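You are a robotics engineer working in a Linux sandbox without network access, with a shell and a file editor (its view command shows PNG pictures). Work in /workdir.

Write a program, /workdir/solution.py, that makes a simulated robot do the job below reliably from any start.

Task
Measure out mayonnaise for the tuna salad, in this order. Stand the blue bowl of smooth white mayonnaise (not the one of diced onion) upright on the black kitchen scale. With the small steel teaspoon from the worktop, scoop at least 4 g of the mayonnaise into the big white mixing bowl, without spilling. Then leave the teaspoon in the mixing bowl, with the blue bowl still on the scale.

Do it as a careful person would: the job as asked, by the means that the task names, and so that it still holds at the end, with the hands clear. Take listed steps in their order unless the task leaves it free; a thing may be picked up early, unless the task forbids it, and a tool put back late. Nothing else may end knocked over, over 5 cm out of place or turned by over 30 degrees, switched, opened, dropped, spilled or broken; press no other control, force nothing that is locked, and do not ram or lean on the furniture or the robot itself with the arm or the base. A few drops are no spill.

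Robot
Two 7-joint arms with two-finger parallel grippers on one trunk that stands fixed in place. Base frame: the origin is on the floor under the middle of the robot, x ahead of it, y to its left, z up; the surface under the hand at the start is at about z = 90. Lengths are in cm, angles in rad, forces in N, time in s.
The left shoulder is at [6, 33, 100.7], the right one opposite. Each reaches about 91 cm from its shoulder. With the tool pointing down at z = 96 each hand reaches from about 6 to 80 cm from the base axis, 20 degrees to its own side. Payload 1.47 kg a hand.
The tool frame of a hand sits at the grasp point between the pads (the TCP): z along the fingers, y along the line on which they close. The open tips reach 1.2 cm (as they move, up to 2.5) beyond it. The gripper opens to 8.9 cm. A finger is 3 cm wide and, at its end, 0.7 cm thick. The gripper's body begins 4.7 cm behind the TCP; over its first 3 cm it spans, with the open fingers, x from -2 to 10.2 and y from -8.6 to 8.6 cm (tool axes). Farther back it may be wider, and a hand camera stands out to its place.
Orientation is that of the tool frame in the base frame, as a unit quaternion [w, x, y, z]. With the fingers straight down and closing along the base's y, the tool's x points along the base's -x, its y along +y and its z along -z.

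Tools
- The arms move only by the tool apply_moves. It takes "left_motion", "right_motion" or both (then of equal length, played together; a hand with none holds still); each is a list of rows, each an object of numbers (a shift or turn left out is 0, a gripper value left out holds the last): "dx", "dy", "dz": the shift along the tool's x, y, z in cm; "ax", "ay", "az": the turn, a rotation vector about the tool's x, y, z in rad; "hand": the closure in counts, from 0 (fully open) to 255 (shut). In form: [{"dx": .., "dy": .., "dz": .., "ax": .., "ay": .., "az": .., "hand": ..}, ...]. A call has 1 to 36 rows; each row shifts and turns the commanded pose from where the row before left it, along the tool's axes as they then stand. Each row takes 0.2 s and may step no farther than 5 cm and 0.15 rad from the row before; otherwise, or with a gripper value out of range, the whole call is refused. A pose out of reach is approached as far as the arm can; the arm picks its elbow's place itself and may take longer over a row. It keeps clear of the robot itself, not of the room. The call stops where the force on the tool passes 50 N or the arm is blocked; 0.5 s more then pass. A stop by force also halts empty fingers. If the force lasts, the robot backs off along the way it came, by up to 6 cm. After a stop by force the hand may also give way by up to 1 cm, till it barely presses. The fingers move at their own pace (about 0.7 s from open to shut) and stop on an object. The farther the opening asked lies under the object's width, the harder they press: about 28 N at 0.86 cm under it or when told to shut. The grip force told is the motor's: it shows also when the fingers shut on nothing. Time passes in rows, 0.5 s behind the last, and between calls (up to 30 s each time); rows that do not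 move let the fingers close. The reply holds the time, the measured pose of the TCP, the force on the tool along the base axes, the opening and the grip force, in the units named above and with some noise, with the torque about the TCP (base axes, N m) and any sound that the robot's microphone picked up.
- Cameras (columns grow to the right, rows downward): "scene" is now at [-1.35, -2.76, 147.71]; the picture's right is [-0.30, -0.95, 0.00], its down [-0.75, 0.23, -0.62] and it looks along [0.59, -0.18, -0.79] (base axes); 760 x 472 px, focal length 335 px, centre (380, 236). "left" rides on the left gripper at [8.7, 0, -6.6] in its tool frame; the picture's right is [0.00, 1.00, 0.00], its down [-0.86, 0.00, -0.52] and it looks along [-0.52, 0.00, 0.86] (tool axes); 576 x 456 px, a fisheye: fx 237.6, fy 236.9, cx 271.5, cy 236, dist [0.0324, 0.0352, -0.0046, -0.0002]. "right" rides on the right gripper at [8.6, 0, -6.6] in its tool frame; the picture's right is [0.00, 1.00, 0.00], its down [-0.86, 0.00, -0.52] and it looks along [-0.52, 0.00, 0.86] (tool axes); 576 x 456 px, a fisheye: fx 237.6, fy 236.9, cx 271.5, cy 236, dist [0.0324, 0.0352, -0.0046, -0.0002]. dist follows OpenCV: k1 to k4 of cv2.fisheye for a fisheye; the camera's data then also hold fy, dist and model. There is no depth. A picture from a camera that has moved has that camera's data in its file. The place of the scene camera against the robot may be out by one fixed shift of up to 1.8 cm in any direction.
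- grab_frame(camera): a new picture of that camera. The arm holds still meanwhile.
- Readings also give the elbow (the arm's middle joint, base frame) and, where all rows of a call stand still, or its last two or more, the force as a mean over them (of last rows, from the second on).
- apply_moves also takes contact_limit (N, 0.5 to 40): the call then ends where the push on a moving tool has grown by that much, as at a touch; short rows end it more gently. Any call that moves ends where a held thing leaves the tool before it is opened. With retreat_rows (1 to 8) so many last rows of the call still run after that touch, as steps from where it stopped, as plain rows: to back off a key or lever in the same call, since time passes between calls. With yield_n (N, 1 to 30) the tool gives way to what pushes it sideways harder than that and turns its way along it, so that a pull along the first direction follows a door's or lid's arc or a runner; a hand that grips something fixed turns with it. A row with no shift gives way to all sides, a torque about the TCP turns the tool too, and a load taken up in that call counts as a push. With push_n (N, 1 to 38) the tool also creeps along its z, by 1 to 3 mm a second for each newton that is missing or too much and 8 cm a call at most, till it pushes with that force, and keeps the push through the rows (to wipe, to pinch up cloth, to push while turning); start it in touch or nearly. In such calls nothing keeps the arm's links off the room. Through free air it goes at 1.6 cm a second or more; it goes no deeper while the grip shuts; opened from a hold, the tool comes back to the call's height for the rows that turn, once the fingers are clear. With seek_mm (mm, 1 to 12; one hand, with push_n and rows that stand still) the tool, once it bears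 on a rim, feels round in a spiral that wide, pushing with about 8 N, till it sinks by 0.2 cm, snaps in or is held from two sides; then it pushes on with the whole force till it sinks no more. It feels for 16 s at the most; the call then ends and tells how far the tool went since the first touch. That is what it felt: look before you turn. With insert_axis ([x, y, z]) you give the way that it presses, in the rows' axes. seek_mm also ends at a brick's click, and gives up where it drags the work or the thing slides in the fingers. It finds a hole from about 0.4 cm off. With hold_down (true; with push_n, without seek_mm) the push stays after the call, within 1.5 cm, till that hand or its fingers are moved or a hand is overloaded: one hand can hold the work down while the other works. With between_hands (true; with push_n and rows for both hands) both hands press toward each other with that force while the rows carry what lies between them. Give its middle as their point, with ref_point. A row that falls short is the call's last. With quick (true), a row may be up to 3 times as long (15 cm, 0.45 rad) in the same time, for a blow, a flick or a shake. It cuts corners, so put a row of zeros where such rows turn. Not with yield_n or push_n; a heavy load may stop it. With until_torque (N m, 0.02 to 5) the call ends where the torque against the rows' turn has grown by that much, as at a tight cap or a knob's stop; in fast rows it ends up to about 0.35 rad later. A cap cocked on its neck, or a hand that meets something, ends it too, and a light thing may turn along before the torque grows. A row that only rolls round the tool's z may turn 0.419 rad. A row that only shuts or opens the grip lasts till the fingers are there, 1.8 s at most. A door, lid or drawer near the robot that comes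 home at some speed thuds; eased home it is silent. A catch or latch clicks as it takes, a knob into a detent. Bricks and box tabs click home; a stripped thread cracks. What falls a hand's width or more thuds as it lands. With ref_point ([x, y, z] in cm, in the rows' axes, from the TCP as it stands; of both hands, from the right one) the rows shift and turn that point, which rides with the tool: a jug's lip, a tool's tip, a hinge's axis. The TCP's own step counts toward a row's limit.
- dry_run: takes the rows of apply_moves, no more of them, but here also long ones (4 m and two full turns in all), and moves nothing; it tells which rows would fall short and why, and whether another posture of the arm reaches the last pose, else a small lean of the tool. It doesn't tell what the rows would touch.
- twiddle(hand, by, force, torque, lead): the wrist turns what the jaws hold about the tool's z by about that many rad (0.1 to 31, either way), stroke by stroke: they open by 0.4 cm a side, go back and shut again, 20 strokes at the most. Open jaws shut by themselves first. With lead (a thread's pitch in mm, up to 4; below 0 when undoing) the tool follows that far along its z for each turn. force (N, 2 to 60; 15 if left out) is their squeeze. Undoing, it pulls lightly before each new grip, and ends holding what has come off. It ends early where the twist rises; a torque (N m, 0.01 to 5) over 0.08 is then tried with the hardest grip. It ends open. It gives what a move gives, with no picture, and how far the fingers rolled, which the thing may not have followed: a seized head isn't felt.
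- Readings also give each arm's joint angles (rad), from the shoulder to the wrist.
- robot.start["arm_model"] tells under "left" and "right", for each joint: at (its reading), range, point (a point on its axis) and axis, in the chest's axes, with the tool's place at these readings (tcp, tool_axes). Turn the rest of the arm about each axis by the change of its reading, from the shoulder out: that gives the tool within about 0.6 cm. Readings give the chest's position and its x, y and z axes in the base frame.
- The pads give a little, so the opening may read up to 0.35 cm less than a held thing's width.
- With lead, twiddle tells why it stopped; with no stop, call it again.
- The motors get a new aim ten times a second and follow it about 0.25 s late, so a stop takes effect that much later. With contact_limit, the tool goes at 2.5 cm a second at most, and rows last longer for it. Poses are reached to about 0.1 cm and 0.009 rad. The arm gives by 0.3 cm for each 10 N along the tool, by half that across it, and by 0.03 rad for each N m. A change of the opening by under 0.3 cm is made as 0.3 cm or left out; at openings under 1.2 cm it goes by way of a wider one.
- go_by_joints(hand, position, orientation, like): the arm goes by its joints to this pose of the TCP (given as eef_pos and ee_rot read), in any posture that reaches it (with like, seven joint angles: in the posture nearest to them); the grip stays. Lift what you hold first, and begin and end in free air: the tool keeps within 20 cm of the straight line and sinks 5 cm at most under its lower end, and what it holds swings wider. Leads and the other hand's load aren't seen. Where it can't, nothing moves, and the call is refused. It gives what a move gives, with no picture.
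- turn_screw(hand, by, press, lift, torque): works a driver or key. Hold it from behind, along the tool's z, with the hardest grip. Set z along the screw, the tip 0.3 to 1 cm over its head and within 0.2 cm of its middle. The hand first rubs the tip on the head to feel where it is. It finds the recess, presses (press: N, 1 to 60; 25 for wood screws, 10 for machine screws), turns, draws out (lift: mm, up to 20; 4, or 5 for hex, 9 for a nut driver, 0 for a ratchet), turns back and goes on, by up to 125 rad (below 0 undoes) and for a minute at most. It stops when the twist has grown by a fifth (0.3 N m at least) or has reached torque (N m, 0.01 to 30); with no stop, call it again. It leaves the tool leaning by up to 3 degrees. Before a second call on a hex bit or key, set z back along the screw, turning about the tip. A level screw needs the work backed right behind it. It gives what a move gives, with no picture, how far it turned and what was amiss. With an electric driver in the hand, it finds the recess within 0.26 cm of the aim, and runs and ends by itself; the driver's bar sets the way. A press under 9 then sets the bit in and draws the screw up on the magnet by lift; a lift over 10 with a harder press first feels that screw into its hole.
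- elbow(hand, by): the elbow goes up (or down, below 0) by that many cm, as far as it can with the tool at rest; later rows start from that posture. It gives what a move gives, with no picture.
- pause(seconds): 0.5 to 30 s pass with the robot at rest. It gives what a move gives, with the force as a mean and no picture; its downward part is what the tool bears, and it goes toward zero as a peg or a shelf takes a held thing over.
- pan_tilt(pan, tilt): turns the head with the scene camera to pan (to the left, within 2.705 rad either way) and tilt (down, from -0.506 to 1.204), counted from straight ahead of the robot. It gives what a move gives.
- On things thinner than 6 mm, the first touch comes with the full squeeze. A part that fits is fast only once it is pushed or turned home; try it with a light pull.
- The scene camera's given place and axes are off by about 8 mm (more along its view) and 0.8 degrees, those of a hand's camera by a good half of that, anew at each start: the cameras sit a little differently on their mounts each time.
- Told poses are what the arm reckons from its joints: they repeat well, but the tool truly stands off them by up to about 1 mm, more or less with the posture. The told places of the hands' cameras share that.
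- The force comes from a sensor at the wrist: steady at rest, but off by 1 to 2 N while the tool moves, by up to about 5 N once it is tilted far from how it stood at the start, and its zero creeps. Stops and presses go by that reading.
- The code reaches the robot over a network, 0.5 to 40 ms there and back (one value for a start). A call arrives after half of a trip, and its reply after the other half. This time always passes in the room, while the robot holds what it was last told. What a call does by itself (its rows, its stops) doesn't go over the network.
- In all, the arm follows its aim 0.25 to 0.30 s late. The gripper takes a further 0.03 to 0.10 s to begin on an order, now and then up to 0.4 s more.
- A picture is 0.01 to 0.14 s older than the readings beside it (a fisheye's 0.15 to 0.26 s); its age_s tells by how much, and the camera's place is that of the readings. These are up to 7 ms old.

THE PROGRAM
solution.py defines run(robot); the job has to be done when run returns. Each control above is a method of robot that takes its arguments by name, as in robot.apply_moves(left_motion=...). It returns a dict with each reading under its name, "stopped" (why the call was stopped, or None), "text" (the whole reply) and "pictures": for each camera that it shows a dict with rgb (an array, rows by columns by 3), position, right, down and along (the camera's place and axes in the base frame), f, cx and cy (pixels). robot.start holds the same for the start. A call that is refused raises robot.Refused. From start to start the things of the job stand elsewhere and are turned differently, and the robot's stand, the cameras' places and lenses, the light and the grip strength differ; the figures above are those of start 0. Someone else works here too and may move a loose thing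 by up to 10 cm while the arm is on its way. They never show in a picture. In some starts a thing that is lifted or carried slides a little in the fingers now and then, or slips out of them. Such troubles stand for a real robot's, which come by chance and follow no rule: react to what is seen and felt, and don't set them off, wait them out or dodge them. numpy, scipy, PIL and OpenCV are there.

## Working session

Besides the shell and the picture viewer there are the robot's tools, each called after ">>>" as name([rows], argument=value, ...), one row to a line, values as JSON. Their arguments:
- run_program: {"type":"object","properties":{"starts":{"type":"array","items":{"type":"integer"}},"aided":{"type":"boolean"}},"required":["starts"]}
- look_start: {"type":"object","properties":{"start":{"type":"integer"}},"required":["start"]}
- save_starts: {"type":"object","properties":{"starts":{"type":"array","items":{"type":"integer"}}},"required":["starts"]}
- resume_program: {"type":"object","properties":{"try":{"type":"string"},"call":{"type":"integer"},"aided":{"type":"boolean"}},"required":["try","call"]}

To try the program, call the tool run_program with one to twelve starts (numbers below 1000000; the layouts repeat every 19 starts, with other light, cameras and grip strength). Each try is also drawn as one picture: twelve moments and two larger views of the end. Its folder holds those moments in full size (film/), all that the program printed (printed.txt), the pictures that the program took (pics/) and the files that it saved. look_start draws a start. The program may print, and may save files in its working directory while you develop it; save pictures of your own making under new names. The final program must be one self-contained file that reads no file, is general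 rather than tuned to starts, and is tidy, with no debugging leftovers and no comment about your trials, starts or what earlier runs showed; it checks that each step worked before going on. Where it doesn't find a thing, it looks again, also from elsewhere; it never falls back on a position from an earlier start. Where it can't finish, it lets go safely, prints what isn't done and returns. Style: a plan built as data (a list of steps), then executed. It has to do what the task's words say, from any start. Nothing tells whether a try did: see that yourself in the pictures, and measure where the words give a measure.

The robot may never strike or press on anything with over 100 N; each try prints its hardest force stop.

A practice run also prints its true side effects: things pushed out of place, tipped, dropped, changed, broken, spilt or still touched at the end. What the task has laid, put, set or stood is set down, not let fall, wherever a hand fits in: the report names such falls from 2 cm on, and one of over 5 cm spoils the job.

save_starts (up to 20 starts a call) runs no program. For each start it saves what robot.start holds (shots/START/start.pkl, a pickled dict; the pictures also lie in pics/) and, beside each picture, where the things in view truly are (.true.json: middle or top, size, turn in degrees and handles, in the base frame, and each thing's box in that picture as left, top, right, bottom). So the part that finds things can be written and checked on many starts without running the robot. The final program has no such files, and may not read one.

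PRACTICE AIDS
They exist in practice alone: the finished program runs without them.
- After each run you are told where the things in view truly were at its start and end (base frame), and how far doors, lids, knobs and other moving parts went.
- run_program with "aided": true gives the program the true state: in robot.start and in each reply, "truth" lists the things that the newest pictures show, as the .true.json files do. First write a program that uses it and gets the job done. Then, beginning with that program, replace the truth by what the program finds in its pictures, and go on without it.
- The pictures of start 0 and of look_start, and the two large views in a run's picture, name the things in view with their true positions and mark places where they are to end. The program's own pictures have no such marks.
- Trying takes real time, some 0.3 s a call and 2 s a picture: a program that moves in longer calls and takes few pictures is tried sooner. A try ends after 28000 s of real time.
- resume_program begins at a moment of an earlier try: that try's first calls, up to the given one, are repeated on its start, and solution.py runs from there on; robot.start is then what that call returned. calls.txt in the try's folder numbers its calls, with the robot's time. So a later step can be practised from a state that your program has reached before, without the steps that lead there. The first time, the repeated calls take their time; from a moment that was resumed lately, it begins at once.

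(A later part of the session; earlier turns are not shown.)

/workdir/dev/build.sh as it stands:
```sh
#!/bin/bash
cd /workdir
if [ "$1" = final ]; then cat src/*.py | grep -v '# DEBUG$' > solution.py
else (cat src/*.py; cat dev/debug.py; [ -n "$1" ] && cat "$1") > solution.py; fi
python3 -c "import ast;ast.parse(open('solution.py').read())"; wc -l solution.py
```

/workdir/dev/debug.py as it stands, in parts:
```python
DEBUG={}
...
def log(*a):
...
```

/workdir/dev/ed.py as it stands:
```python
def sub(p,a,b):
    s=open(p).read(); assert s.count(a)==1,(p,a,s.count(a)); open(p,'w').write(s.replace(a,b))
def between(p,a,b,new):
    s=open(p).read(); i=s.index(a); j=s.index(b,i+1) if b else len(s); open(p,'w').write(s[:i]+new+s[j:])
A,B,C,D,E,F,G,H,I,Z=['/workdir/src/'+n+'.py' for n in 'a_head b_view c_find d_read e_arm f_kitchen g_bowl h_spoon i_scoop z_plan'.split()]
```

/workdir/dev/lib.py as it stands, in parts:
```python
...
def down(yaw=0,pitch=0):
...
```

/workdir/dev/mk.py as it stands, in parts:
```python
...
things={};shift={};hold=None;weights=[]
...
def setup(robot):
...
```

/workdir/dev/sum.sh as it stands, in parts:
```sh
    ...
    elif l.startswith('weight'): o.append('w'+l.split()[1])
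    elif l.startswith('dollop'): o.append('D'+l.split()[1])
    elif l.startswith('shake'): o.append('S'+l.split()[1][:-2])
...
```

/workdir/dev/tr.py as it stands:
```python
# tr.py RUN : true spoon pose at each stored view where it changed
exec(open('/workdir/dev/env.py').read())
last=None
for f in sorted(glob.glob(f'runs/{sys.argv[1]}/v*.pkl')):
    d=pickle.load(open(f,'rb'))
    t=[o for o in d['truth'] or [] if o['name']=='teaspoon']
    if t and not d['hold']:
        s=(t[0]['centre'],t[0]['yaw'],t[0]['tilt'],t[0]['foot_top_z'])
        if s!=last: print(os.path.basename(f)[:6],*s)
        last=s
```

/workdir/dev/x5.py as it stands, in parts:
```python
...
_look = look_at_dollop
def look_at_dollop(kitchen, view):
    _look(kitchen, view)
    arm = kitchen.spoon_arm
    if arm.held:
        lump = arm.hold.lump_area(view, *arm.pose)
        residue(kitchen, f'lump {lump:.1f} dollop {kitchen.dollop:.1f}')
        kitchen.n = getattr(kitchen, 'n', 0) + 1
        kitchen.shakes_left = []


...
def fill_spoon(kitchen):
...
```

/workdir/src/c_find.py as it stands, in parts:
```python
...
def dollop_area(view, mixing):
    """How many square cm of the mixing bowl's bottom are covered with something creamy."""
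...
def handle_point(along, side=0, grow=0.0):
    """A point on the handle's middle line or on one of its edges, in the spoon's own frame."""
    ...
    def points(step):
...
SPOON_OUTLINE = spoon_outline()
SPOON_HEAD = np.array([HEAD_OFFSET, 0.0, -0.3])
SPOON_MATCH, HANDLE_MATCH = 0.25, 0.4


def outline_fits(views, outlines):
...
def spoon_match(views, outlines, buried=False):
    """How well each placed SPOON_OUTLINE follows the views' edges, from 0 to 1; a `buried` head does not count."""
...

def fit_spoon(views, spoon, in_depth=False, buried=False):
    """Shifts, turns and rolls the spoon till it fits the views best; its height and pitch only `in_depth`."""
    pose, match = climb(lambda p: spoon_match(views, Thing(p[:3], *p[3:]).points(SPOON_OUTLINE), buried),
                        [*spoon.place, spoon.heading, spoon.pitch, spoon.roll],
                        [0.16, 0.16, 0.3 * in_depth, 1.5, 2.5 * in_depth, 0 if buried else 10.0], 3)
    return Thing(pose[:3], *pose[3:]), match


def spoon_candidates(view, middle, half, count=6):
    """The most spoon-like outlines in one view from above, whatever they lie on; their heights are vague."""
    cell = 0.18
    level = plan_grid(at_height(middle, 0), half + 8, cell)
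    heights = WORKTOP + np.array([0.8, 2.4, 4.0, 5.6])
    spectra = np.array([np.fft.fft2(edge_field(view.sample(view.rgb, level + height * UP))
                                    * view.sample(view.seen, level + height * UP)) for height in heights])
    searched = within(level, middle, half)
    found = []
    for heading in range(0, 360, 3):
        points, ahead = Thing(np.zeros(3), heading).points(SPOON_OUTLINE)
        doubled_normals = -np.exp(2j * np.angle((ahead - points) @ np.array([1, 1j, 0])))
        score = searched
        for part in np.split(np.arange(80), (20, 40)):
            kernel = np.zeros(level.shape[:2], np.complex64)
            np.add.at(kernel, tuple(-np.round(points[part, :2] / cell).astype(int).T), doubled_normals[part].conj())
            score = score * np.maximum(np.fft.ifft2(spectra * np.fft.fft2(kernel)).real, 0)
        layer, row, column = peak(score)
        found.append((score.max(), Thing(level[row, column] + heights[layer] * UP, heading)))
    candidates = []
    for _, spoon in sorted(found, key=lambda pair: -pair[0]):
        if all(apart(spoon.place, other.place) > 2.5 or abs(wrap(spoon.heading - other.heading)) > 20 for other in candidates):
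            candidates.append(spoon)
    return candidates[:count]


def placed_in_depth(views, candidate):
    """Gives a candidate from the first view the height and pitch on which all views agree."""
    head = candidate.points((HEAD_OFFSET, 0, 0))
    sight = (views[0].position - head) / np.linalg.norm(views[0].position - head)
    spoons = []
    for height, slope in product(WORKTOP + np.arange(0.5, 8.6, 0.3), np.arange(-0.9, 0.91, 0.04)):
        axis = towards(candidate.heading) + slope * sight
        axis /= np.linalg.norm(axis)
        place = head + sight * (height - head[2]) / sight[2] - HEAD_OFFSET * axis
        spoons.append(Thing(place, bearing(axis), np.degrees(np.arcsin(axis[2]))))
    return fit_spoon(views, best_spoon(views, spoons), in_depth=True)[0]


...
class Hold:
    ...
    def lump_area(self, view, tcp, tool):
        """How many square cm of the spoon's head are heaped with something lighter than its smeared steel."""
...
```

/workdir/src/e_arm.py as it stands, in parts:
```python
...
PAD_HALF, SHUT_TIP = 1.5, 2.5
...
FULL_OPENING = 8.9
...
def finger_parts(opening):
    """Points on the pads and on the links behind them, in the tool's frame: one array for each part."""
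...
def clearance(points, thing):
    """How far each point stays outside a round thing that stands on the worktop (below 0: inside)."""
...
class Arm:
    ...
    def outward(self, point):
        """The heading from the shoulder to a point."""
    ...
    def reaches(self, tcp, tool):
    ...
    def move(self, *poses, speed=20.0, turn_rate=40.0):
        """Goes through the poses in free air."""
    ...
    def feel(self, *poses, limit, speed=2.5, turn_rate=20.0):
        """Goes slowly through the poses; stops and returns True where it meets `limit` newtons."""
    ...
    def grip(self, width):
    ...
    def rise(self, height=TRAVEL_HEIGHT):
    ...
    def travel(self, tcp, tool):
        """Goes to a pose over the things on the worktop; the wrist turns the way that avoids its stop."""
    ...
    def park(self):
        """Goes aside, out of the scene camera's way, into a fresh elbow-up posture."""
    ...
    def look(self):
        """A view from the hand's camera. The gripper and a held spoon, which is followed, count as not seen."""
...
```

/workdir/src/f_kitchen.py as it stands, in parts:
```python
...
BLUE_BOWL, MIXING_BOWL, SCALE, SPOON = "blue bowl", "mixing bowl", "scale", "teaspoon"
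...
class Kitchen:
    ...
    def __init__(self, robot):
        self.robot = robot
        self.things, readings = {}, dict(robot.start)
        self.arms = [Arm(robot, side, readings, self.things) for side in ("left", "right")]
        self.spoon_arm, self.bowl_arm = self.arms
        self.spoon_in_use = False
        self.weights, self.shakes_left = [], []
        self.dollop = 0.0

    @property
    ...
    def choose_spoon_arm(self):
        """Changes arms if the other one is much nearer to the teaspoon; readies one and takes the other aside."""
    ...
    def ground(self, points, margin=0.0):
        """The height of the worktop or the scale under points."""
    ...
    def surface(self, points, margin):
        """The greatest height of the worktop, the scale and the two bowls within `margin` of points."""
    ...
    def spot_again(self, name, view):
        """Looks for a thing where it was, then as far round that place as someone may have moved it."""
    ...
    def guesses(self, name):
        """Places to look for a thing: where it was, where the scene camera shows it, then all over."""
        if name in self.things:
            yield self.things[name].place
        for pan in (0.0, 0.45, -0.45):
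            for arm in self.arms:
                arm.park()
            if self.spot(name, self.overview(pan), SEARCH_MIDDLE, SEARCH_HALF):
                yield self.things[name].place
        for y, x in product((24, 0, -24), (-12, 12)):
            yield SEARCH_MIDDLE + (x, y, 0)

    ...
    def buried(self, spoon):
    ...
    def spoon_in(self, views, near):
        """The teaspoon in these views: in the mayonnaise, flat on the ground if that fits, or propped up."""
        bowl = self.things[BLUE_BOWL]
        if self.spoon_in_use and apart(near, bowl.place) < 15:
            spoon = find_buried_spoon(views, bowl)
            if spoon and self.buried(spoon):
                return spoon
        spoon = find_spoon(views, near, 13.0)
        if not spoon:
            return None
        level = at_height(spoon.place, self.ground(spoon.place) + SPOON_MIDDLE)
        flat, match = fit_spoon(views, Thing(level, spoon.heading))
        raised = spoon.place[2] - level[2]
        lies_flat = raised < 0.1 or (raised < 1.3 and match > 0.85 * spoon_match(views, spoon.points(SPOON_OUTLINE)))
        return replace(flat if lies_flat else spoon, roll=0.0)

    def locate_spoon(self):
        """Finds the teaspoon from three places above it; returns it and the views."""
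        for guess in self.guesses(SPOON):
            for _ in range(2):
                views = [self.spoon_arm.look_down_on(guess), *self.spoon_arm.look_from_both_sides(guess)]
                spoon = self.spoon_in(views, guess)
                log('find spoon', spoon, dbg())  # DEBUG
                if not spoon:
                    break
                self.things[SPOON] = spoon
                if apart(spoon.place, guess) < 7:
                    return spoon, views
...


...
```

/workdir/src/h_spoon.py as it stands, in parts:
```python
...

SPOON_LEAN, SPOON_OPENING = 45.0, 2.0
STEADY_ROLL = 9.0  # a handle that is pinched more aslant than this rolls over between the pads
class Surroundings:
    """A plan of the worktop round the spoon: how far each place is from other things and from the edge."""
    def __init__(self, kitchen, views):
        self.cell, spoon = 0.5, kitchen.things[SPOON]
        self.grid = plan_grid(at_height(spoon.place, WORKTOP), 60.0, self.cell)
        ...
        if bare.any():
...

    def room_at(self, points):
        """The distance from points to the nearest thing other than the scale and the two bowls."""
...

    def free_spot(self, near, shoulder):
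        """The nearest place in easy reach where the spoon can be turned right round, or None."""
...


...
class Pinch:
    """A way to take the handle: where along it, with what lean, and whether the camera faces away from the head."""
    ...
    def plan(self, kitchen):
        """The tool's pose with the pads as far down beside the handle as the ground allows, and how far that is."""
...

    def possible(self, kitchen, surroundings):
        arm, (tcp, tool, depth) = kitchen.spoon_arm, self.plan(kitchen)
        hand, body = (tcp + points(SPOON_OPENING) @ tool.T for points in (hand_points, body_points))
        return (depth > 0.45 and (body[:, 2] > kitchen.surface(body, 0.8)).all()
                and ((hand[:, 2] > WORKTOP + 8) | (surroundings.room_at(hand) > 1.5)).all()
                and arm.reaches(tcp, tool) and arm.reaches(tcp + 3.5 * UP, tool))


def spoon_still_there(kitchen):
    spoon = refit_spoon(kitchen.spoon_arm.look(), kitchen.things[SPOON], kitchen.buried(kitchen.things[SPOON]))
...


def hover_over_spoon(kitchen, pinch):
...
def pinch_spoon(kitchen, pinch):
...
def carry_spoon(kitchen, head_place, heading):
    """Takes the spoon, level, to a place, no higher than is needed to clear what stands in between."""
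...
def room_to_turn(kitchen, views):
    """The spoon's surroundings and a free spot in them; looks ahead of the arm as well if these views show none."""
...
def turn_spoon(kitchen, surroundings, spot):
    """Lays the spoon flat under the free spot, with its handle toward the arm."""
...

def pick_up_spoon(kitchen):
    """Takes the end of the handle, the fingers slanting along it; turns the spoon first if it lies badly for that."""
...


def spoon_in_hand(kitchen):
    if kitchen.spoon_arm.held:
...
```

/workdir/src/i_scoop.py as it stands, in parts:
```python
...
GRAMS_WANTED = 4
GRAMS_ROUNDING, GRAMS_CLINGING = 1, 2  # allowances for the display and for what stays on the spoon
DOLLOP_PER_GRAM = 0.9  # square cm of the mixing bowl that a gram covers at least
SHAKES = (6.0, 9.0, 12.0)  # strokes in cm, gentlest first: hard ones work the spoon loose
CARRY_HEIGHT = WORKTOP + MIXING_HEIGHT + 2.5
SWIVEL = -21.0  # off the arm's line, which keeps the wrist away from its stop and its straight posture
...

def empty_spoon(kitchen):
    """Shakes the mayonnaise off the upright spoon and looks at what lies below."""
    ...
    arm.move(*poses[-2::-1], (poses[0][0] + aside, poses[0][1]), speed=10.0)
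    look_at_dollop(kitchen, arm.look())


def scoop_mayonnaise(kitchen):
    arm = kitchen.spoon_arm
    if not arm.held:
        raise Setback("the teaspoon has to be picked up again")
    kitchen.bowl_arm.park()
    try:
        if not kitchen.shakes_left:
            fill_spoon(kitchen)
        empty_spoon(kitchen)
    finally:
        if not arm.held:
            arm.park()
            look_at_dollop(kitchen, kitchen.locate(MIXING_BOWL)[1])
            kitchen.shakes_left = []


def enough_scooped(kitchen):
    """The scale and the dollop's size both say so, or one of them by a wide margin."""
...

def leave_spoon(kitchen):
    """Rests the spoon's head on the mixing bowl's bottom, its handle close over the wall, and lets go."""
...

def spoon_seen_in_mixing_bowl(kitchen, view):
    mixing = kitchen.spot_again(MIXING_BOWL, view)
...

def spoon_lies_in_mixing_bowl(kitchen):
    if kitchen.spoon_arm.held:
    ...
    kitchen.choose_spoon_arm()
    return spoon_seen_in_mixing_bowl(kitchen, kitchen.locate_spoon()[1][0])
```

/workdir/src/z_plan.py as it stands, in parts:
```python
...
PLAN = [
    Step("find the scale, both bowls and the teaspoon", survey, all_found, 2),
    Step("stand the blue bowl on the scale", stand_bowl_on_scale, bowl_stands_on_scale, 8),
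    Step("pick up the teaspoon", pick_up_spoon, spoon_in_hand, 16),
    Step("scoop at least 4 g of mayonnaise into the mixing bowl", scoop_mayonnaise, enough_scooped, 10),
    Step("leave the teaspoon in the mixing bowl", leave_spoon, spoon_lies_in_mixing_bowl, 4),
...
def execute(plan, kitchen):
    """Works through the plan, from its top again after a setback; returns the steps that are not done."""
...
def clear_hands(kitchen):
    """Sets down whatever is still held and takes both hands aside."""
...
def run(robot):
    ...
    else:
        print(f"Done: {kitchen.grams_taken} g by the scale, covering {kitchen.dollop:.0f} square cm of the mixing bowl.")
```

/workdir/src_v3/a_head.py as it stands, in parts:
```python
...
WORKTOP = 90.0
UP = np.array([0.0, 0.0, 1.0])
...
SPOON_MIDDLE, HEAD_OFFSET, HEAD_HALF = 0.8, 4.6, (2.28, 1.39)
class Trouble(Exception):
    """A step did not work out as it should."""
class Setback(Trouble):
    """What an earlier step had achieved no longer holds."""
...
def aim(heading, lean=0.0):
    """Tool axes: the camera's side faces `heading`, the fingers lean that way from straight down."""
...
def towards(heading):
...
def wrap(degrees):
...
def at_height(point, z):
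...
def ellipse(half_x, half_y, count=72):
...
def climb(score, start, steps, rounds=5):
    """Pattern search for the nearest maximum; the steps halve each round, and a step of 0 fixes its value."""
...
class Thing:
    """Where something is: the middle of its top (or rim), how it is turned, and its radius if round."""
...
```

View /workdir/tmp/m.png

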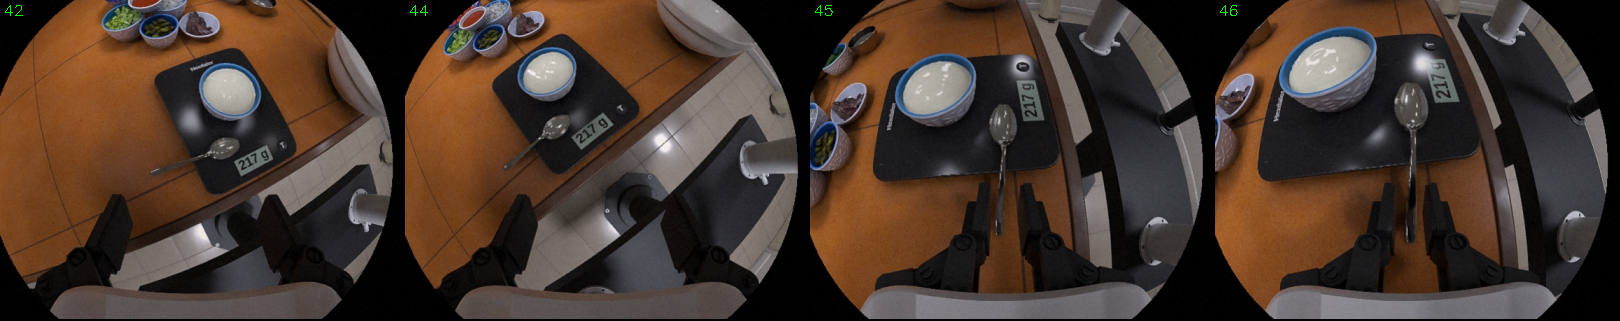

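```bash
cd /workdir; cat > tmp/e.py <<'E'
exec(open('dev/ed.py').read())
between(C,'def fit_spoon(','def spoon_candidates(','''def fit_spoon(views, spoon, rise=False, pitch=False, buried=False):
    """Shifts, turns and rolls the spoon till it fits the views best; it may also `rise` and `pitch`."""
    pose, match = climb(lambda p: spoon_match(views, Thing(p[:3], *p[3:]).points(SPOON_OUTLINE), buried),
                        [*spoon.place, spoon.heading, spoon.pitch, spoon.roll],
                        [0.16, 0.16, 0.3 * rise, 1.5, 2.5 * pitch, 0 if buried else 10.0], 3)
    return Thing(pose[:3], *pose[3:]), match


def resting_matches(views, spoon):
    """How well a spoon that lies flat near this one fits the views: hollow side up, and hollow side down."""
    return [max(fit_spoon(views, Thing(spoon.place + shift, spoon.heading, *rest), rise=True)[1]
                for shift in ellipse(0.4, 0.4, 4)) for rest in ((0, 0), UPSIDE_DOWN)]


''')
sub(C,'SPOON_MATCH, HANDLE_MATCH = 0.25, 0.4\n','SPOON_MATCH, HANDLE_MATCH = 0.25, 0.4\nUPSIDE_DOWN = (-2.0, 180.0)  # pitch and roll\n')
s=open(C).read().replace('in_depth=True','rise=True, pitch=True'); open(C,'w').write(s)
between(F,'        level = at_height(spoon.place, self.ground','    def locate_spoon','''        under_end, under_head = (self.ground(point) for point in spoon.points([handle_point(-6.9), SPOON_HEAD]))
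        flat = Thing(at_height(spoon.place, under_head + SPOON_MIDDLE), spoon.heading)
        if spoon.place[2] < WORKTOP + SPOON_MIDDLE + 0.1 or (
                under_end == under_head and abs(spoon.place[2] - flat.place[2]) < 1.0
                and max(resting_matches(views, flat)) > 0.9 * spoon_match(views, spoon.points(SPOON_OUTLINE))):
            spoon = fit_spoon(views, flat)[0]
        return replace(spoon, roll=0.0)

''')
E
python3 tmp/e.py; cat dev/mk.py; grep -B1 v079_left runs/032_start18/log.txt | cut -c1-30
```

```text
# mk.py RUN t script [more files] : builds solution.py = debug build + setup(robot) restoring the state of RUN at time t + script
import sys,re,pickle,subprocess,json
run,t=sys.argv[1],float(sys.argv[2]); st=int(run.split('start')[1])
s=pickle.load(open(f'/workdir/shots/{st}/start.pkl','rb'))
model={k:s[k] for k in('arm_model','chest position','chest axes')}
things={};shift={};hold=None;weights=[]
for l in open(f'/workdir/runs/{run}/log.txt'):
    m=re.match(r'([\d.]+) (left|right) ',l)
    if m and float(m[1])>t+0.01: break
    if m:=re.match(r'(?:spot (.*?)|find spoon|refit) <(\[.*?\]) h(\S+) p(\S+)>',l): things[m[1] or 'teaspoon']=(json.loads(m[2]),float(m[3]),float(m[4]))
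    if m:=re.match(r'calib (\w+) (\[.*?\])',l): shift[m[1]]=json.loads(m[2])
    if m:=re.match(r'   hold .* (\[.*?\]) (\S+)$',l): hold=(json.loads(m[1]),float(m[2]))
    if m:=re.match(r'weight (\d+)',l): weights.append(int(m[1]))
src=f'''
def setup(robot):
    for k,v in {model!r}.items(): robot.start.setdefault(k,v)
    kitchen = Kitchen(robot); arm = kitchen.spoon_arm
    for n,(p,h,pi) in {things!r}.items(): kitchen.things[n]=Thing(np.array(p),h,pi,radius={{MIXING_BOWL:MIXING_RADIUS,BLUE_BOWL:MAYO_RADIUS}}.get(n,0))
    for a in kitchen.arms: a.shift=np.array({shift!r}[a.side])
    kitchen.weights={weights!r}; hold={hold!r}
    if hold: kitchen.spoon_in_use=True
    if hold and 0.3<arm.opening<1.3: arm.held=SPOON; arm.held_width=arm.opening; arm.hold=Hold(np.array(hold[0]),aim(0,hold[1]))
    return kitchen,arm
'''+''.join(open(f).read() for f in sys.argv[3:])
open('/workdir/tmp/x.py','w').write(src); subprocess.run(['/workdir/dev/build.sh','tmp/x.py'])
print([l.strip() for l in open(f'/workdir/runs/{run}/calls.txt') if re.match(r'\d+ [\d.]+ s',l) and abs(float(l.split()[1])-t)<0.06])
446.4 left pause [40.0, 19.77,
  [v079_left]
```

```bash
cd /workdir && sed -i 's/at_height(spoon.place, under_head + SPOON_MIDDLE)/at_height(spoon.place, min(under_end, under_head) + SPOON_MIDDLE)/' src/f_kitchen.py; cat > dev/x6.py <<'E'

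def truth(kitchen):
    t=[o for o in kitchen.spoon_arm.truth or [] if o['name']=='teaspoon']
    return t and (t[0]['centre'],t[0]['yaw'],t[0]['tilt'])

def flip(kitchen, phi, down, back=45):
    arm = kitchen.spoon_arm
    def pose(slant, lift=0.0):
        spoon = kitchen.things[SPOON]
        point = Thing(at_height(spoon.place, 90.7), spoon.heading, *(UPSIDE_DOWN if down else (0, 0))).points(handle_point(-5.6 if down else -2.5))
        tool = Rotation.from_rotvec(np.radians(slant) * towards(spoon.heading)).as_matrix() @ aim(spoon.heading)
        tcp = point - (SHUT_TIP - 0.5) * tool[:, 2]
        low = (tcp + np.vstack(finger_parts(1.4)) @ tool.T)[:, 2].min()
        return tcp + (lift + max(0, WORKTOP + 0.08 - low)) * UP, tool
    arm.grip(1.4)
    tcp, tool = pose(phi)
    arm.travel(tcp - 3 * tool[:, 2], tool)
    arm.feel((tcp, tool), limit=4)
    arm.look(); print(' before', truth(kitchen), np.round(arm.tcp - tcp, 2))
    arm.grip(0); arm.look(); print(' shut', arm.opening, truth(kitchen))
    arm.move(pose(phi, 1.2), speed=3.0); arm.look(); print(' lifted', arm.opening, truth(kitchen))
    arm.move(*[pose(s, 1.2) for s in np.linspace(phi, -np.sign(phi) * back, 7)], turn_rate=25.0); arm.look(); print(' rolled', arm.opening, truth(kitchen))
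    arm.feel(pose(-np.sign(phi) * back), limit=2.5, speed=1.5)
    arm.grip(1.4)
    arm.move((arm.tcp - 3 * arm.tool[:, 2], arm.tool), speed=4.0)
    arm.look(); print(' left', truth(kitchen))

def run(robot):
    kitchen, arm = setup(robot)
    for phi in (35, 42, 30, 35):
        try:
            arm.rise(); arm.grip(FULL_OPENING)
            spoon, views = kitchen.locate_spoon()
            m = resting_matches(views, spoon)
            down = m[1] > m[0]
            if down:
                s = fit_spoon(views, Thing(spoon.place, spoon.heading, *UPSIDE_DOWN), rise=True)[0]
                kitchen.things[SPOON] = Thing(at_height(s.place, 90.8), s.heading)
            print(phi, np.round(kitchen.things[SPOON].place, 2), np.round(m, 2), truth(kitchen))
            hover_over_spoon(kitchen, Pinch(-5.0, 20.0))
            flip(kitchen, phi, down)
        except Trouble as t:
            print(t)
E
python3 dev/mk.py 032_start18 446.4 dev/x6.py
```

```text
1677 solution.py
['357 446.4 s pause']
```

>>> resume_program(try="runs/032_start18", call=357, aided=true)

```text
start 18: the program ran to its end; ended at 602 s after 129 calls; force stops 0; side effects: none; picture: runs/033_start18/film.png
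truly, at the start (base frame, cm): mayonnaise bowl middle [69.4, -3.5, 92.3], turned -90.0 degrees; kitchen scale pan top [45.8, 6.0, 91.8], turned -90.0 degrees; teaspoon middle [36.8, 25.0, 90.7], turned -138.0 degrees; mixing bowl middle [46.0, -18.0, 95.0], turned -90.0 degrees; kitchen scale tare button middle [35.4, 0.5, 91.9], slid to -0.0 (shut 0.0, open 0.2); kitchen scale middle [44.0, 6.0, 90.9], turned -90.0 degrees
truly, at the end (base frame, cm): mayonnaise bowl middle [45.3, 6.2, 94.1], turned -90.0 degrees; kitchen scale pan top [45.8, 6.0, 91.8], turned -90.0 degrees; teaspoon middle [52.0, 29.3, 90.7], turned -39.0 degrees; mixing bowl middle [46.0, -18.0, 95.0], turned -90.0 degrees; gherkin piece middle [62.2, 10.6, 92.7], turned 126.0 degrees; gherkin piece middle [62.9, 9.1, 92.9], turned -108.0 degrees; celery bowl middle [69.6, 14.3, 92.3], turned -90.0 degrees; gherkin bowl middle [63.5, 9.3, 92.0], turned -90.0 degrees; gherkin piece middle [61.9, 7.9, 92.2], turned -56.0 degrees; kitchen scale middle [44.0, 6.0, 90.9], turned -90.0 degrees; gherkin piece middle [63.1, 7.8, 92.8], turned -129.0 degrees; gherkin piece middle [64.5, 8.1, 92.6], turned -119.0 degrees; gherkin piece middle [62.7, 7.1, 92.9], turned -19.0 degrees; chilli sauce dish middle [69.2, 9.4, 95.7], turned -90.0 degrees; anchovy fillet middle [62.4, 2.6, 91.4], turned -90.0 degrees; anchovy fillet middle [63.4, 2.8, 91.1], turned -90.0 degrees
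truly, parts that move: kitchen scale tare button slides from 0 (shut) to 2 (open) mm: -0 at the start, -0 to -0 on the way, -0 at the end
35 [50.08 26.25 90.8 ] [0.59 0.62] ([50.3, 26.2, 90.8], -37.0, 176)
 before ([50.3, 26.2, 90.8], -37.0, 176) [-0.02 -0.03  0.09]
 shut 0.32 ([49.9, 25.5, 91.3], -38.0, 127)
 lifted 0.32 ([49.9, 25.7, 92.4], -37.0, 127)
 rolled 0.32 ([50.3, 26.0, 93.2], -37.0, 47)
 left ([50.2, 26.1, 90.7], -27.0, 18)
42 [49.9  26.26 90.8 ] [0.63 0.55] ([50.2, 26.1, 90.7], -27.0, 18)
 before ([50.2, 26.2, 90.7], -29.0, 18) [0.01 0.06 0.05]
 shut 0.0 ([50.5, 26.6, 90.7], -29.0, 13)
 lifted 0.0 ([50.5, 26.6, 90.7], -29.0, 13)
 rolled 0.0 ([50.5, 26.6, 90.7], -29.0, 13)
 left ([51.1, 27.8, 90.7], -23.0, 13)
30 [50.96 27.79 90.8 ] [0.65 0.58] ([51.1, 27.8, 90.7], -23.0, 13)
 before ([51.1, 27.7, 90.7], -24.0, 5) [0.02 0.07 0.1 ]
 shut 0.0 ([51.4, 28.2, 90.7], -27.0, 12)
the left hand did not get where it should (stopped in row 2 (left hand): the held thing left the tool; the commanded pose is now the measured one)
35 [51.21 28.25 90.8 ] [0.64 0.59] ([51.4, 28.2, 90.7], -27.0, 13)
 before ([51.4, 28.2, 90.7], -29.0, 5) [-0.04  0.01  0.05]
 shut 0.0 ([51.6, 28.6, 90.7], -34.0, 18)
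 lifted 0.0 ([51.6, 28.6, 90.7], -34.0, 18)
 rolled 0.0 ([51.6, 28.6, 90.7], -34.0, 18)
 left ([52.0, 29.3, 90.7], -39.0, 13)
```

```bash
cd /workdir; rm -rf src_v4; cp -r src src_v4; cat > tmp/e.py <<'E'
exec(open('dev/ed.py').read())
between(H,'    def room_at(self','    def free_spot','''    def admit(self, tcp, tool):
        """Whether the spoon's hand can get to a pose and stays clear of everything there."""
        arm = self.kitchen.spoon_arm
        hand, body = (tcp + points(SPOON_OPENING) @ tool.T for points in (hand_points, body_points))
        room = ndimage.map_coordinates(self.from_strange, (hand - self.grid[0, 0]).T[:2] / self.cell, order=1, mode="nearest")
        return ((body[:, 2] > self.kitchen.surface(body, 0.8)).all() and ((hand[:, 2] > WORKTOP + 8) | (room > 1.5)).all()
                and arm.reaches(tcp, tool) and arm.reaches(tcp + 3.5 * UP, tool))

''')
sub(H,"self.cell, spoon = 0.5, kitchen.things[SPOON]","self.kitchen, self.cell, spoon = kitchen, 0.5, kitchen.things[SPOON]")
between(H,'    def possible(self','def spoon_still_there','''    def possible(self, kitchen, surroundings):
        tcp, tool, depth = self.plan(kitchen)
        return depth > 0.45 and surroundings.admit(tcp, tool)


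''')
between(H,'def pick_up_spoon','def spoon_in_hand','''def rolling_poses(kitchen):
    """The tool's poses at the end of the upturned spoon's handle, slanting from one side to the other."""
    spoon = kitchen.things[SPOON]
    point = Thing(spoon.place - 0.1 * UP, spoon.heading, *UPSIDE_DOWN).points(handle_point(-5.6))
    poses = []
    for slant in np.radians(np.linspace(35, -42, 7)):
        tool = Rotation.from_rotvec(slant * towards(spoon.heading)).as_matrix() @ aim(spoon.heading)
        tcp = point - (SHUT_TIP - 0.5) * tool[:, 2]
        fingers = tcp + np.vstack(finger_parts(ROLLING_OPENING)) @ tool.T
        poses.append((tcp + max(0, (kitchen.surface(fingers, 0.4) + 0.08 - fingers[:, 2]).max()) * UP, tool))
    return poses


def roll_spoon_over(kitchen):
    """Pinched aslant, the handle twists flat between the pads; slanting back then brings the hollow side up."""
    arm = kitchen.spoon_arm
    hover_over_spoon(kitchen, Pinch(-5.0, 20.0))
    poses = rolling_poses(kitchen)
    raised = [(tcp + 1.2 * UP, tool) for tcp, tool in poses]
    arm.grip(ROLLING_OPENING)
    arm.move((poses[0][0] - 3 * poses[0][1][:, 2], poses[0][1]), speed=8.0)
    arm.feel(poses[0], limit=4)
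    arm.grip(0.0)
    try:
        if arm.opening < 0.15:
            raise Trouble("the fingers missed the upturned teaspoon")
        arm.move(*raised, speed=3.0, turn_rate=25.0)
        arm.feel(poses[-1], limit=2.5, speed=1.5)
    finally:
        arm.grip(ROLLING_OPENING)
        arm.move((arm.tcp - 3 * arm.tool[:, 2], arm.tool), speed=4.0)


def pick_up_spoon(kitchen):
    """Takes the end of the handle, the fingers slanting along it; first betters how the spoon lies if need be."""
    arm = kitchen.choose_spoon_arm()
    spoon, views = kitchen.locate_spoon()
    surroundings, pinch = Surroundings(kitchen, views), Pinch(-4.0, SPOON_LEAN + spoon.pitch)
    flat = spoon.pitch == 0
    handy = (flat or kitchen.buried(spoon)) and abs(wrap(spoon.heading - arm.outward(spoon.place))) < 100
    upside_down = flat and np.less(*resting_matches(views, spoon))
    log('upside', upside_down, flat and np.array(resting_matches(views, spoon)))  # DEBUG
    if handy and upside_down and all(surroundings.admit(*pose) for pose in rolling_poses(kitchen)):
        roll_spoon_over(kitchen)
    elif (handy and not upside_down and pinch.possible(kitchen, surroundings)
          and abs(hover_over_spoon(kitchen, pinch).roll) < STEADY_ROLL):
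        pinch_spoon(kitchen, pinch)
        kitchen.spoon_in_use, kitchen.shakes_left = True, []
        arm.move((arm.tcp + 3 * UP, arm.tool), speed=4.0)
        if kitchen.buried(spoon):
            carry_spoon(kitchen, kitchen.things[BLUE_BOWL].place + 2.5 * UP, spoon.heading)
    else:
        turn_spoon(kitchen, *room_to_turn(kitchen, views))


''')
sub(H,"SPOON_LEAN, SPOON_OPENING = 45.0, 2.0","SPOON_LEAN, SPOON_OPENING, ROLLING_OPENING = 45.0, 2.0, 1.4")
between(I,'GRAMS_ROUNDING,','CARRY_HEIGHT =','''GRAMS_SPARE = 2  # for the display's rounding and the film that stays on the spoon
DOLLOP_PER_GRAM = 1.0  # square cm of the mixing bowl that a gram covers when heaped; spread thin, 2.5 times that
SHAKES = (6.0, 9.0, 10.0)  # strokes in cm, gentlest first: hard ones work the spoon loose
''')
between(I,'def look_at_dollop','def empty_spoon','''def measure_dollop(kitchen):
    """Reckons what lies in the mixing bowl twice: from its size, and from the scale less what clings to the spoon."""
    arm = kitchen.spoon_arm
    view = arm.look()
    kitchen.spot_again(MIXING_BOWL, view)
    clinging = 1.1 * arm.hold.lump_area(view, *arm.pose) ** 1.5
    by_size, by_scale = dollop_area(view, kitchen.things[MIXING_BOWL]) / DOLLOP_PER_GRAM, kitchen.grams_taken - clinging
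    kitchen.grams_given = max(min(by_size, by_scale), max(by_size, by_scale) / 2.5)
    log('dollop', by_size, 'cling', clinging, 'given', kitchen.grams_given); DEBUG.clear()  # DEBUG
    if clinging < 1 and by_size > by_scale - GRAMS_SPARE:
        kitchen.shakes_left = []


''')
sub(I,"    look_at_dollop(kitchen, arm.look())\n","    measure_dollop(kitchen)\n")
between(I,'def scoop_mayonnaise','def leave_spoon','''def scoop_mayonnaise(kitchen):
    if not kitchen.spoon_arm.held:
        raise Setback("the teaspoon has to be picked up again")
    kitchen.bowl_arm.park()
    if not kitchen.shakes_left:
        fill_spoon(kitchen)
    empty_spoon(kitchen)


def enough_scooped(kitchen):
    """A spoon that has slipped into the mixing bowl has brought its whole load there."""
    if spoon_lies_in_mixing_bowl(kitchen):
        kitchen.grams_given = max(kitchen.grams_given, kitchen.grams_taken)
    return kitchen.grams_given >= GRAMS_WANTED + GRAMS_SPARE


''')
between(I,'def spoon_seen_in_mixing_bowl','def spoon_lies_in_mixing_bowl','')
sub(I,'''    return spoon_seen_in_mixing_bowl(kitchen, kitchen.locate_spoon()[1][0])
''','''    spoon, views = kitchen.locate_spoon()
    kitchen.spot_again(MIXING_BOWL, views[0])
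    return clearance(spoon.points(SPOON_HEAD), kitchen.things[MIXING_BOWL]) < -3
''')
sub(F,"        self.dollop = 0.0\n","        self.grams_given = 0.0\n")
sub(F,'''        if name in self.things:
            yield self.things[name].place
        for pan''','''        if name in self.things:
            yield self.things[name].place
            yield self.things[name].place + (3.5, 3.5, 0)
        for pan''')
sub(F,"where it was, where the scene","where it was and nearby, where the scene")
sub(Z,'''f"Done: {kitchen.grams_taken} g by the scale, covering {kitchen.dollop:.0f} square cm of the mixing bowl."''','''f"Done: the scale has lost {kitchen.grams_taken} g; about {kitchen.grams_given:.0f} g lie in the mixing bowl."''')
E
python3 tmp/e.py
python3 - <<'E'
s=open('/workdir/dev/sum.sh').read()
s=s.replace("o.append('D'+l.split()[1])","o.append('D'+'/'.join(l.split()[1::2]))\n    elif l.startswith('upside True'): o.append('UPSIDE')")
open('/workdir/dev/sum.sh','w').write(s)
E
cat > tmp/r.py <<'E'
def run(robot):
    kitchen, arm = setup(robot)
    print([s.goal for s in execute(PLAN, kitchen)], kitchen.grams_taken, kitchen.grams_given); clear_hands(kitchen)
E
python3 dev/mk.py 032_start18 446.4 tmp/r.py
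```

```text
1670 solution.py
['357 446.4 s pause']
```

>>> resume_program(try="runs/032_start18", call=357, aided=true)

```text
start 18: the program ran to its end; ended at 628 s after 108 calls; force stops 0; side effects: none; picture: runs/034_start18/film.png
truly, at the start (base frame, cm): mayonnaise bowl middle [69.4, -3.5, 92.3], turned -90.0 degrees; kitchen scale pan top [45.8, 6.0, 91.8], turned -90.0 degrees; teaspoon middle [36.8, 25.0, 90.7], turned -138.0 degrees; mixing bowl middle [46.0, -18.0, 95.0], turned -90.0 degrees; kitchen scale tare button middle [35.4, 0.5, 91.9], slid to -0.0 (shut 0.0, open 0.2); kitchen scale middle [44.0, 6.0, 90.9], turned -90.0 degrees
truly, at the end (base frame, cm): mayonnaise bowl middle [45.3, 6.2, 94.1], turned -90.0 degrees; kitchen scale pan top [45.8, 6.0, 91.8], turned -90.0 degrees; teaspoon middle [44.5, -16.6, 93.2], turned -52.0 degrees; mixing bowl middle [46.0, -18.0, 95.0], turned -90.0 degrees
truly, parts that move: kitchen scale tare button slides from 0 (shut) to 2 (open) mm: -0 at the start, -0 to -0 on the way, -0 at the end
[] 8 8.0
```

```bash
cd /workdir; dev/sum.sh 034; python3 dev/tr.py 034_start18; dev/build.sh
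```

```text
start18 w212 sp.54/.13 UPSIDE rf.56r17 sp.58/.06 rf.66r-2 rf.65r0 h45 h46 w212 h46 wNone h46 w204 h49 S6 h51 D5.54/5.6/2.4 h51 S9 h50 D12.73/0.0/8.0 h49 h49 sp.46/.10 wNone
v001_r [50.3, 26.2, 90.8] -37.0 176 [89.7, 91.9]
v006_l [50.3, 26.3, 90.7] -34.0 0 [90.0, 91.4]
v021_r [44.5, -16.6, 93.2] -52.0 22 [90.2, 96.2]
1657 solution.py
```

>>> run_program(starts=[21,24,25,26,27,28,29,30], aided=true)

```text
start 21: the simulator could not run this start; take another

start 24: the program ran to its end; ended at 266 s after 178 calls; force stops 0; side effects: none; picture: runs/035_start24/film.png
truly, at the start (base frame, cm): mayonnaise bowl middle [74.4, -3.5, 92.3], turned -90.0 degrees; kitchen scale pan top [50.8, 6.0, 91.8], turned -90.0 degrees; teaspoon middle [56.7, 23.7, 90.7], turned 170.0 degrees; mixing bowl middle [45.3, -28.4, 95.0], turned -162.0 degrees; kitchen scale tare button middle [40.4, 0.5, 91.9], slid to -0.0 (shut 0.0, open 0.2); kitchen scale middle [49.0, 6.0, 90.9], turned -90.0 degrees; gherkin piece middle [67.9, 9.1, 92.9], turned -108.0 degrees; gherkin bowl middle [68.5, 9.3, 92.0], turned -90.0 degrees; anchovy fillet middle [66.5, 0.9, 91.2], turned -91.0 degrees; anchovy fillet middle [67.4, 2.6, 91.4], turned -90.0 degrees
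truly, at the end (base frame, cm): mayonnaise bowl middle [51.0, 6.2, 94.1], turned -90.0 degrees; kitchen scale pan top [50.8, 6.0, 91.8], turned -90.0 degrees; teaspoon middle [44.3, -27.3, 93.0], turned -59.0 degrees; mixing bowl middle [45.3, -28.4, 95.0], turned -162.0 degrees
truly, parts that move: kitchen scale tare button slides from 0 (shut) to 2 (open) mm: -0 at the start, -0 to -0 on the way, -0 at the end
While trying to pick up the teaspoon: the teaspoon is no longer where it was.
Done: the scale has lost 8 g; about 8 g lie in the mixing bowl.

start 25: the program ran to its end; ended at 250 s after 154 calls; force stops 0; side effects: none; picture: runs/035_start25/film.png
truly, at the start (base frame, cm): mayonnaise bowl middle [64.4, -3.5, 92.3], turned -90.0 degrees; kitchen scale pan top [40.8, 6.0, 91.8], turned -90.0 degrees; teaspoon middle [31.9, 27.3, 90.7], turned -138.0 degrees; mixing bowl middle [43.5, -16.3, 95.0], turned 174.0 degrees; kitchen scale tare button middle [30.4, 0.5, 91.9], slid to -0.0 (shut 0.0, open 0.2); kitchen scale middle [39.0, 6.0, 90.9], turned -90.0 degrees; steel cup middle [60.9, -15.9, 91.6], turned -90.0 degrees; anchovy fillet middle [56.5, 1.0, 91.2], turned -91.0 degrees; gherkin piece middle [57.9, 9.1, 92.9], turned -108.0 degrees; anchovy fillet middle [57.9, 0.9, 91.2], turned -93.0 degrees; anchovy fillet middle [58.4, 0.6, 91.4], turned -90.0 degrees; anchovy dish middle [57.9, 1.5, 91.1], turned -90.0 degrees; anchovy fillet middle [57.4, 2.6, 91.4], turned -90.0 degrees; gherkin bowl middle [58.5, 9.3, 92.0], turned -90.0 degrees; anchovy fillet middle [58.3, 1.8, 91.3], turned -88.0 degrees
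truly, at the end (base frame, cm): mayonnaise bowl middle [40.6, 6.5, 94.1], turned -90.0 degrees; kitchen scale pan top [40.8, 6.0, 91.8], turned -90.0 degrees; teaspoon middle [41.6, -14.8, 93.5], turned -53.0 degrees; mixing bowl middle [43.5, -16.3, 95.0], turned 174.0 degrees
truly, parts that move: kitchen scale tare button slides from 0 (shut) to 2 (open) mm: -0 at the start, -0 to -0 on the way, -0 at the end
Done: the scale has lost 7 g; about 7 g lie in the mixing bowl.

start 26: the program ran to its end; ended at 195 s after 138 calls; force stops 0; side effects: none; picture: runs/035_start26/film.png
truly, at the start (base frame, cm): mayonnaise bowl middle [64.4, 1.5, 92.3], turned -90.0 degrees; kitchen scale pan top [40.8, 11.0, 91.8], turned -90.0 degrees; teaspoon middle [40.3, 32.1, 90.7], turned -89.0 degrees; mixing bowl middle [41.0, -13.0, 95.0], turned -90.0 degrees; kitchen scale tare button middle [30.4, 5.5, 91.9], slid to -0.0 (shut 0.0, open 0.2); steel cup middle [60.9, -10.9, 91.6], turned -90.0 degrees; kitchen scale middle [39.0, 11.0, 90.9], turned -90.0 degrees; anchovy fillet middle [56.5, 6.0, 91.2], turned -91.0 degrees; anchovy fillet middle [58.6, 5.2, 90.9], turned -93.0 degrees; anchovy fillet middle [57.9, 5.9, 91.2], turned -93.0 degrees; anchovy fillet middle [58.4, 5.6, 91.4], turned -90.0 degrees; anchovy dish middle [57.9, 6.5, 91.1], turned -90.0 degrees; mint bowl middle [66.3, -6.3, 92.0], turned -90.0 degrees; anchovy fillet middle [57.4, 7.6, 91.4], turned -90.0 degrees; anchovy fillet middle [58.3, 6.8, 91.3], turned -88.0 degrees; anchovy fillet middle [58.4, 7.8, 91.1], turned -90.0 degrees
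truly, at the end (base frame, cm): mayonnaise bowl middle [41.1, 11.0, 94.1], turned -89.0 degrees; kitchen scale pan top [40.8, 11.0, 91.8], turned -90.0 degrees; teaspoon middle [39.9, -11.9, 93.0], turned -53.0 degrees; mixing bowl middle [41.0, -13.0, 95.0], turned -90.0 degrees
truly, parts that move: kitchen scale tare button slides from 0 (shut) to 2 (open) mm: -0 at the start, -0 to -0 on the way, -0 at the end
While trying to stand the blue bowl on the scale: the blue bowl slipped out of the fingers.
Done: the scale has lost 9 g; about 9 g lie in the mixing bowl.

start 27: the program ran to its end; ended at 203 s after 136 calls; force stops 0; side effects: none; picture: runs/035_start27/film.png
truly, at the start (base frame, cm): mayonnaise bowl middle [69.4, 1.5, 92.3], turned -90.0 degrees; kitchen scale pan top [45.8, 11.0, 91.8], turned -90.0 degrees; teaspoon middle [41.8, 28.8, 90.7], turned 115.0 degrees; mixing bowl middle [46.0, -13.0, 95.0], turned -90.0 degrees; kitchen scale tare button middle [35.4, 5.5, 91.9], slid to -0.0 (shut 0.0, open 0.2); kitchen scale middle [44.0, 11.0, 90.9], turned -90.0 degrees; steel cup middle [65.9, -10.9, 91.6], turned -90.0 degrees; gherkin piece middle [62.9, 14.1, 92.9], turned -108.0 degrees; anchovy fillet middle [61.5, 6.0, 91.2], turned -91.0 degrees; gherkin piece middle [64.7, 16.2, 93.0], turned 23.0 degrees; gherkin bowl middle [63.5, 14.3, 92.0], turned -90.0 degrees; anchovy fillet middle [62.4, 7.6, 91.4], turned -90.0 degrees; anchovy fillet middle [63.4, 5.6, 91.4], turned -90.0 degrees; anchovy fillet middle [62.9, 5.9, 91.2], turned -93.0 degrees; anchovy dish middle [62.9, 6.5, 91.1], turned -90.0 degrees; anchovy fillet middle [63.3, 6.9, 91.3], turned -88.0 degrees
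truly, at the end (base frame, cm): mayonnaise bowl middle [45.7, 11.2, 94.1], turned -90.0 degrees; kitchen scale pan top [45.8, 11.0, 91.8], turned -90.0 degrees; teaspoon middle [44.6, -11.6, 93.1], turned -52.0 degrees; mixing bowl middle [46.0, -13.0, 95.0], turned -90.0 degrees
truly, parts that move: kitchen scale tare button slides from 0 (shut) to 2 (open) mm: -0 at the start, -0 to -0 on the way, -0 at the end
Done: the scale has lost 8 g; about 8 g lie in the mixing bowl.

start 28: the program ran to its end; ended at 321 s after 219 calls; force stops 0; side effects: none; picture: runs/035_start28/film.png
truly, at the start (base frame, cm): mayonnaise bowl middle [69.4, -3.5, 92.3], turned -90.0 degrees; kitchen scale pan top [45.8, 6.0, 91.8], turned -90.0 degrees; teaspoon middle [42.0, 29.4, 90.7], turned -148.0 degrees; mixing bowl middle [48.0, -17.0, 95.0], turned 179.0 degrees; kitchen scale middle [44.0, 6.0, 90.9], turned -90.0 degrees; kitchen scale tare button middle [35.4, 0.5, 91.9], slid to -0.0 (shut 0.0, open 0.2); gherkin piece middle [62.9, 9.1, 92.9], turned -108.0 degrees; gherkin bowl middle [63.5, 9.3, 92.0], turned -90.0 degrees; gherkin piece middle [64.5, 8.1, 92.6], turned -119.0 degrees; gherkin piece middle [65.4, 8.1, 93.2], turned -114.0 degrees
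truly, at the end (base frame, cm): mayonnaise bowl middle [45.2, 6.0, 94.1], turned -90.0 degrees; kitchen scale pan top [45.8, 6.0, 91.8], turned -90.0 degrees; teaspoon middle [46.2, -15.9, 93.2], turned -49.0 degrees; mixing bowl middle [48.0, -17.0, 95.0], turned 179.0 degrees
truly, parts that move: kitchen scale tare button slides from 0 (shut) to 2 (open) mm: -0 at the start, -0 to -0 on the way, -0 at the end
While trying to pick up the teaspoon: the teaspoon slipped out of the fingers.
While trying to pick up the teaspoon: the teaspoon slipped out of the fingers.
Done: the scale has lost 6 g; about 6 g lie in the mixing bowl.

start 29: the program ran to its end; ended at 197 s after 121 calls; force stops 0; side effects: none; picture: runs/035_start29/film.png
truly, at the start (base frame, cm): mayonnaise bowl middle [69.4, -8.5, 92.3], turned -90.0 degrees; kitchen scale pan top [45.8, 1.0, 91.8], turned -90.0 degrees; teaspoon middle [45.0, 19.8, 90.7], turned -91.0 degrees; mixing bowl middle [46.0, -23.0, 95.0], turned -90.0 degrees; kitchen scale tare button middle [35.4, -4.5, 91.9], slid to -0.0 (shut 0.0, open 0.2); kitchen scale middle [44.0, 1.0, 90.9], turned -90.0 degrees; gherkin bowl middle [63.5, 4.3, 92.0], turned -90.0 degrees; anchovy fillet middle [61.5, -4.0, 91.2], turned -91.0 degrees; anchovy fillet middle [62.4, -2.4, 91.4], turned -90.0 degrees
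truly, at the end (base frame, cm): mayonnaise bowl middle [45.4, 1.2, 94.1], turned -90.0 degrees; kitchen scale pan top [45.8, 1.0, 91.8], turned -90.0 degrees; teaspoon middle [44.4, -21.8, 93.1], turned -54.0 degrees; mixing bowl middle [46.0, -23.0, 95.0], turned -90.0 degrees
truly, parts that move: kitchen scale tare button slides from 0 (shut) to 2 (open) mm: -0 at the start, -0 to -0 on the way, -0 at the end
Done: the scale has lost 7 g; about 7 g lie in the mixing bowl.

start 30: the program ran to its end; ended at 268 s after 190 calls; force stops 0; side effects: none; picture: runs/035_start30/film.png
truly, at the start (base frame, cm): mayonnaise bowl middle [69.4, -3.5, 92.3], turned -90.0 degrees; kitchen scale pan top [45.8, 6.0, 91.8], turned -90.0 degrees; teaspoon middle [40.2, 22.0, 90.7], turned -7.0 degrees; mixing bowl middle [46.0, -18.0, 95.0], turned -90.0 degrees; kitchen scale tare button middle [35.4, 0.5, 91.9], slid to -0.0 (shut 0.0, open 0.2); kitchen scale middle [44.0, 6.0, 90.9], turned -90.0 degrees
truly, at the end (base frame, cm): mayonnaise bowl middle [45.3, 6.1, 94.1], turned -90.0 degrees; kitchen scale pan top [45.8, 6.0, 91.8], turned -90.0 degrees; teaspoon middle [44.7, -16.8, 93.1], turned -52.0 degrees; mixing bowl middle [46.0, -18.0, 95.0], turned -90.0 degrees
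truly, parts that move: kitchen scale tare button slides from 0 (shut) to 2 (open) mm: -0 at the start, -0 to -0 on the way, -0 at the end
While trying to pick up the teaspoon: the teaspoon is no longer where it was.
Done: the scale has lost 8 g; about 8 g lie in the mixing bowl.
```

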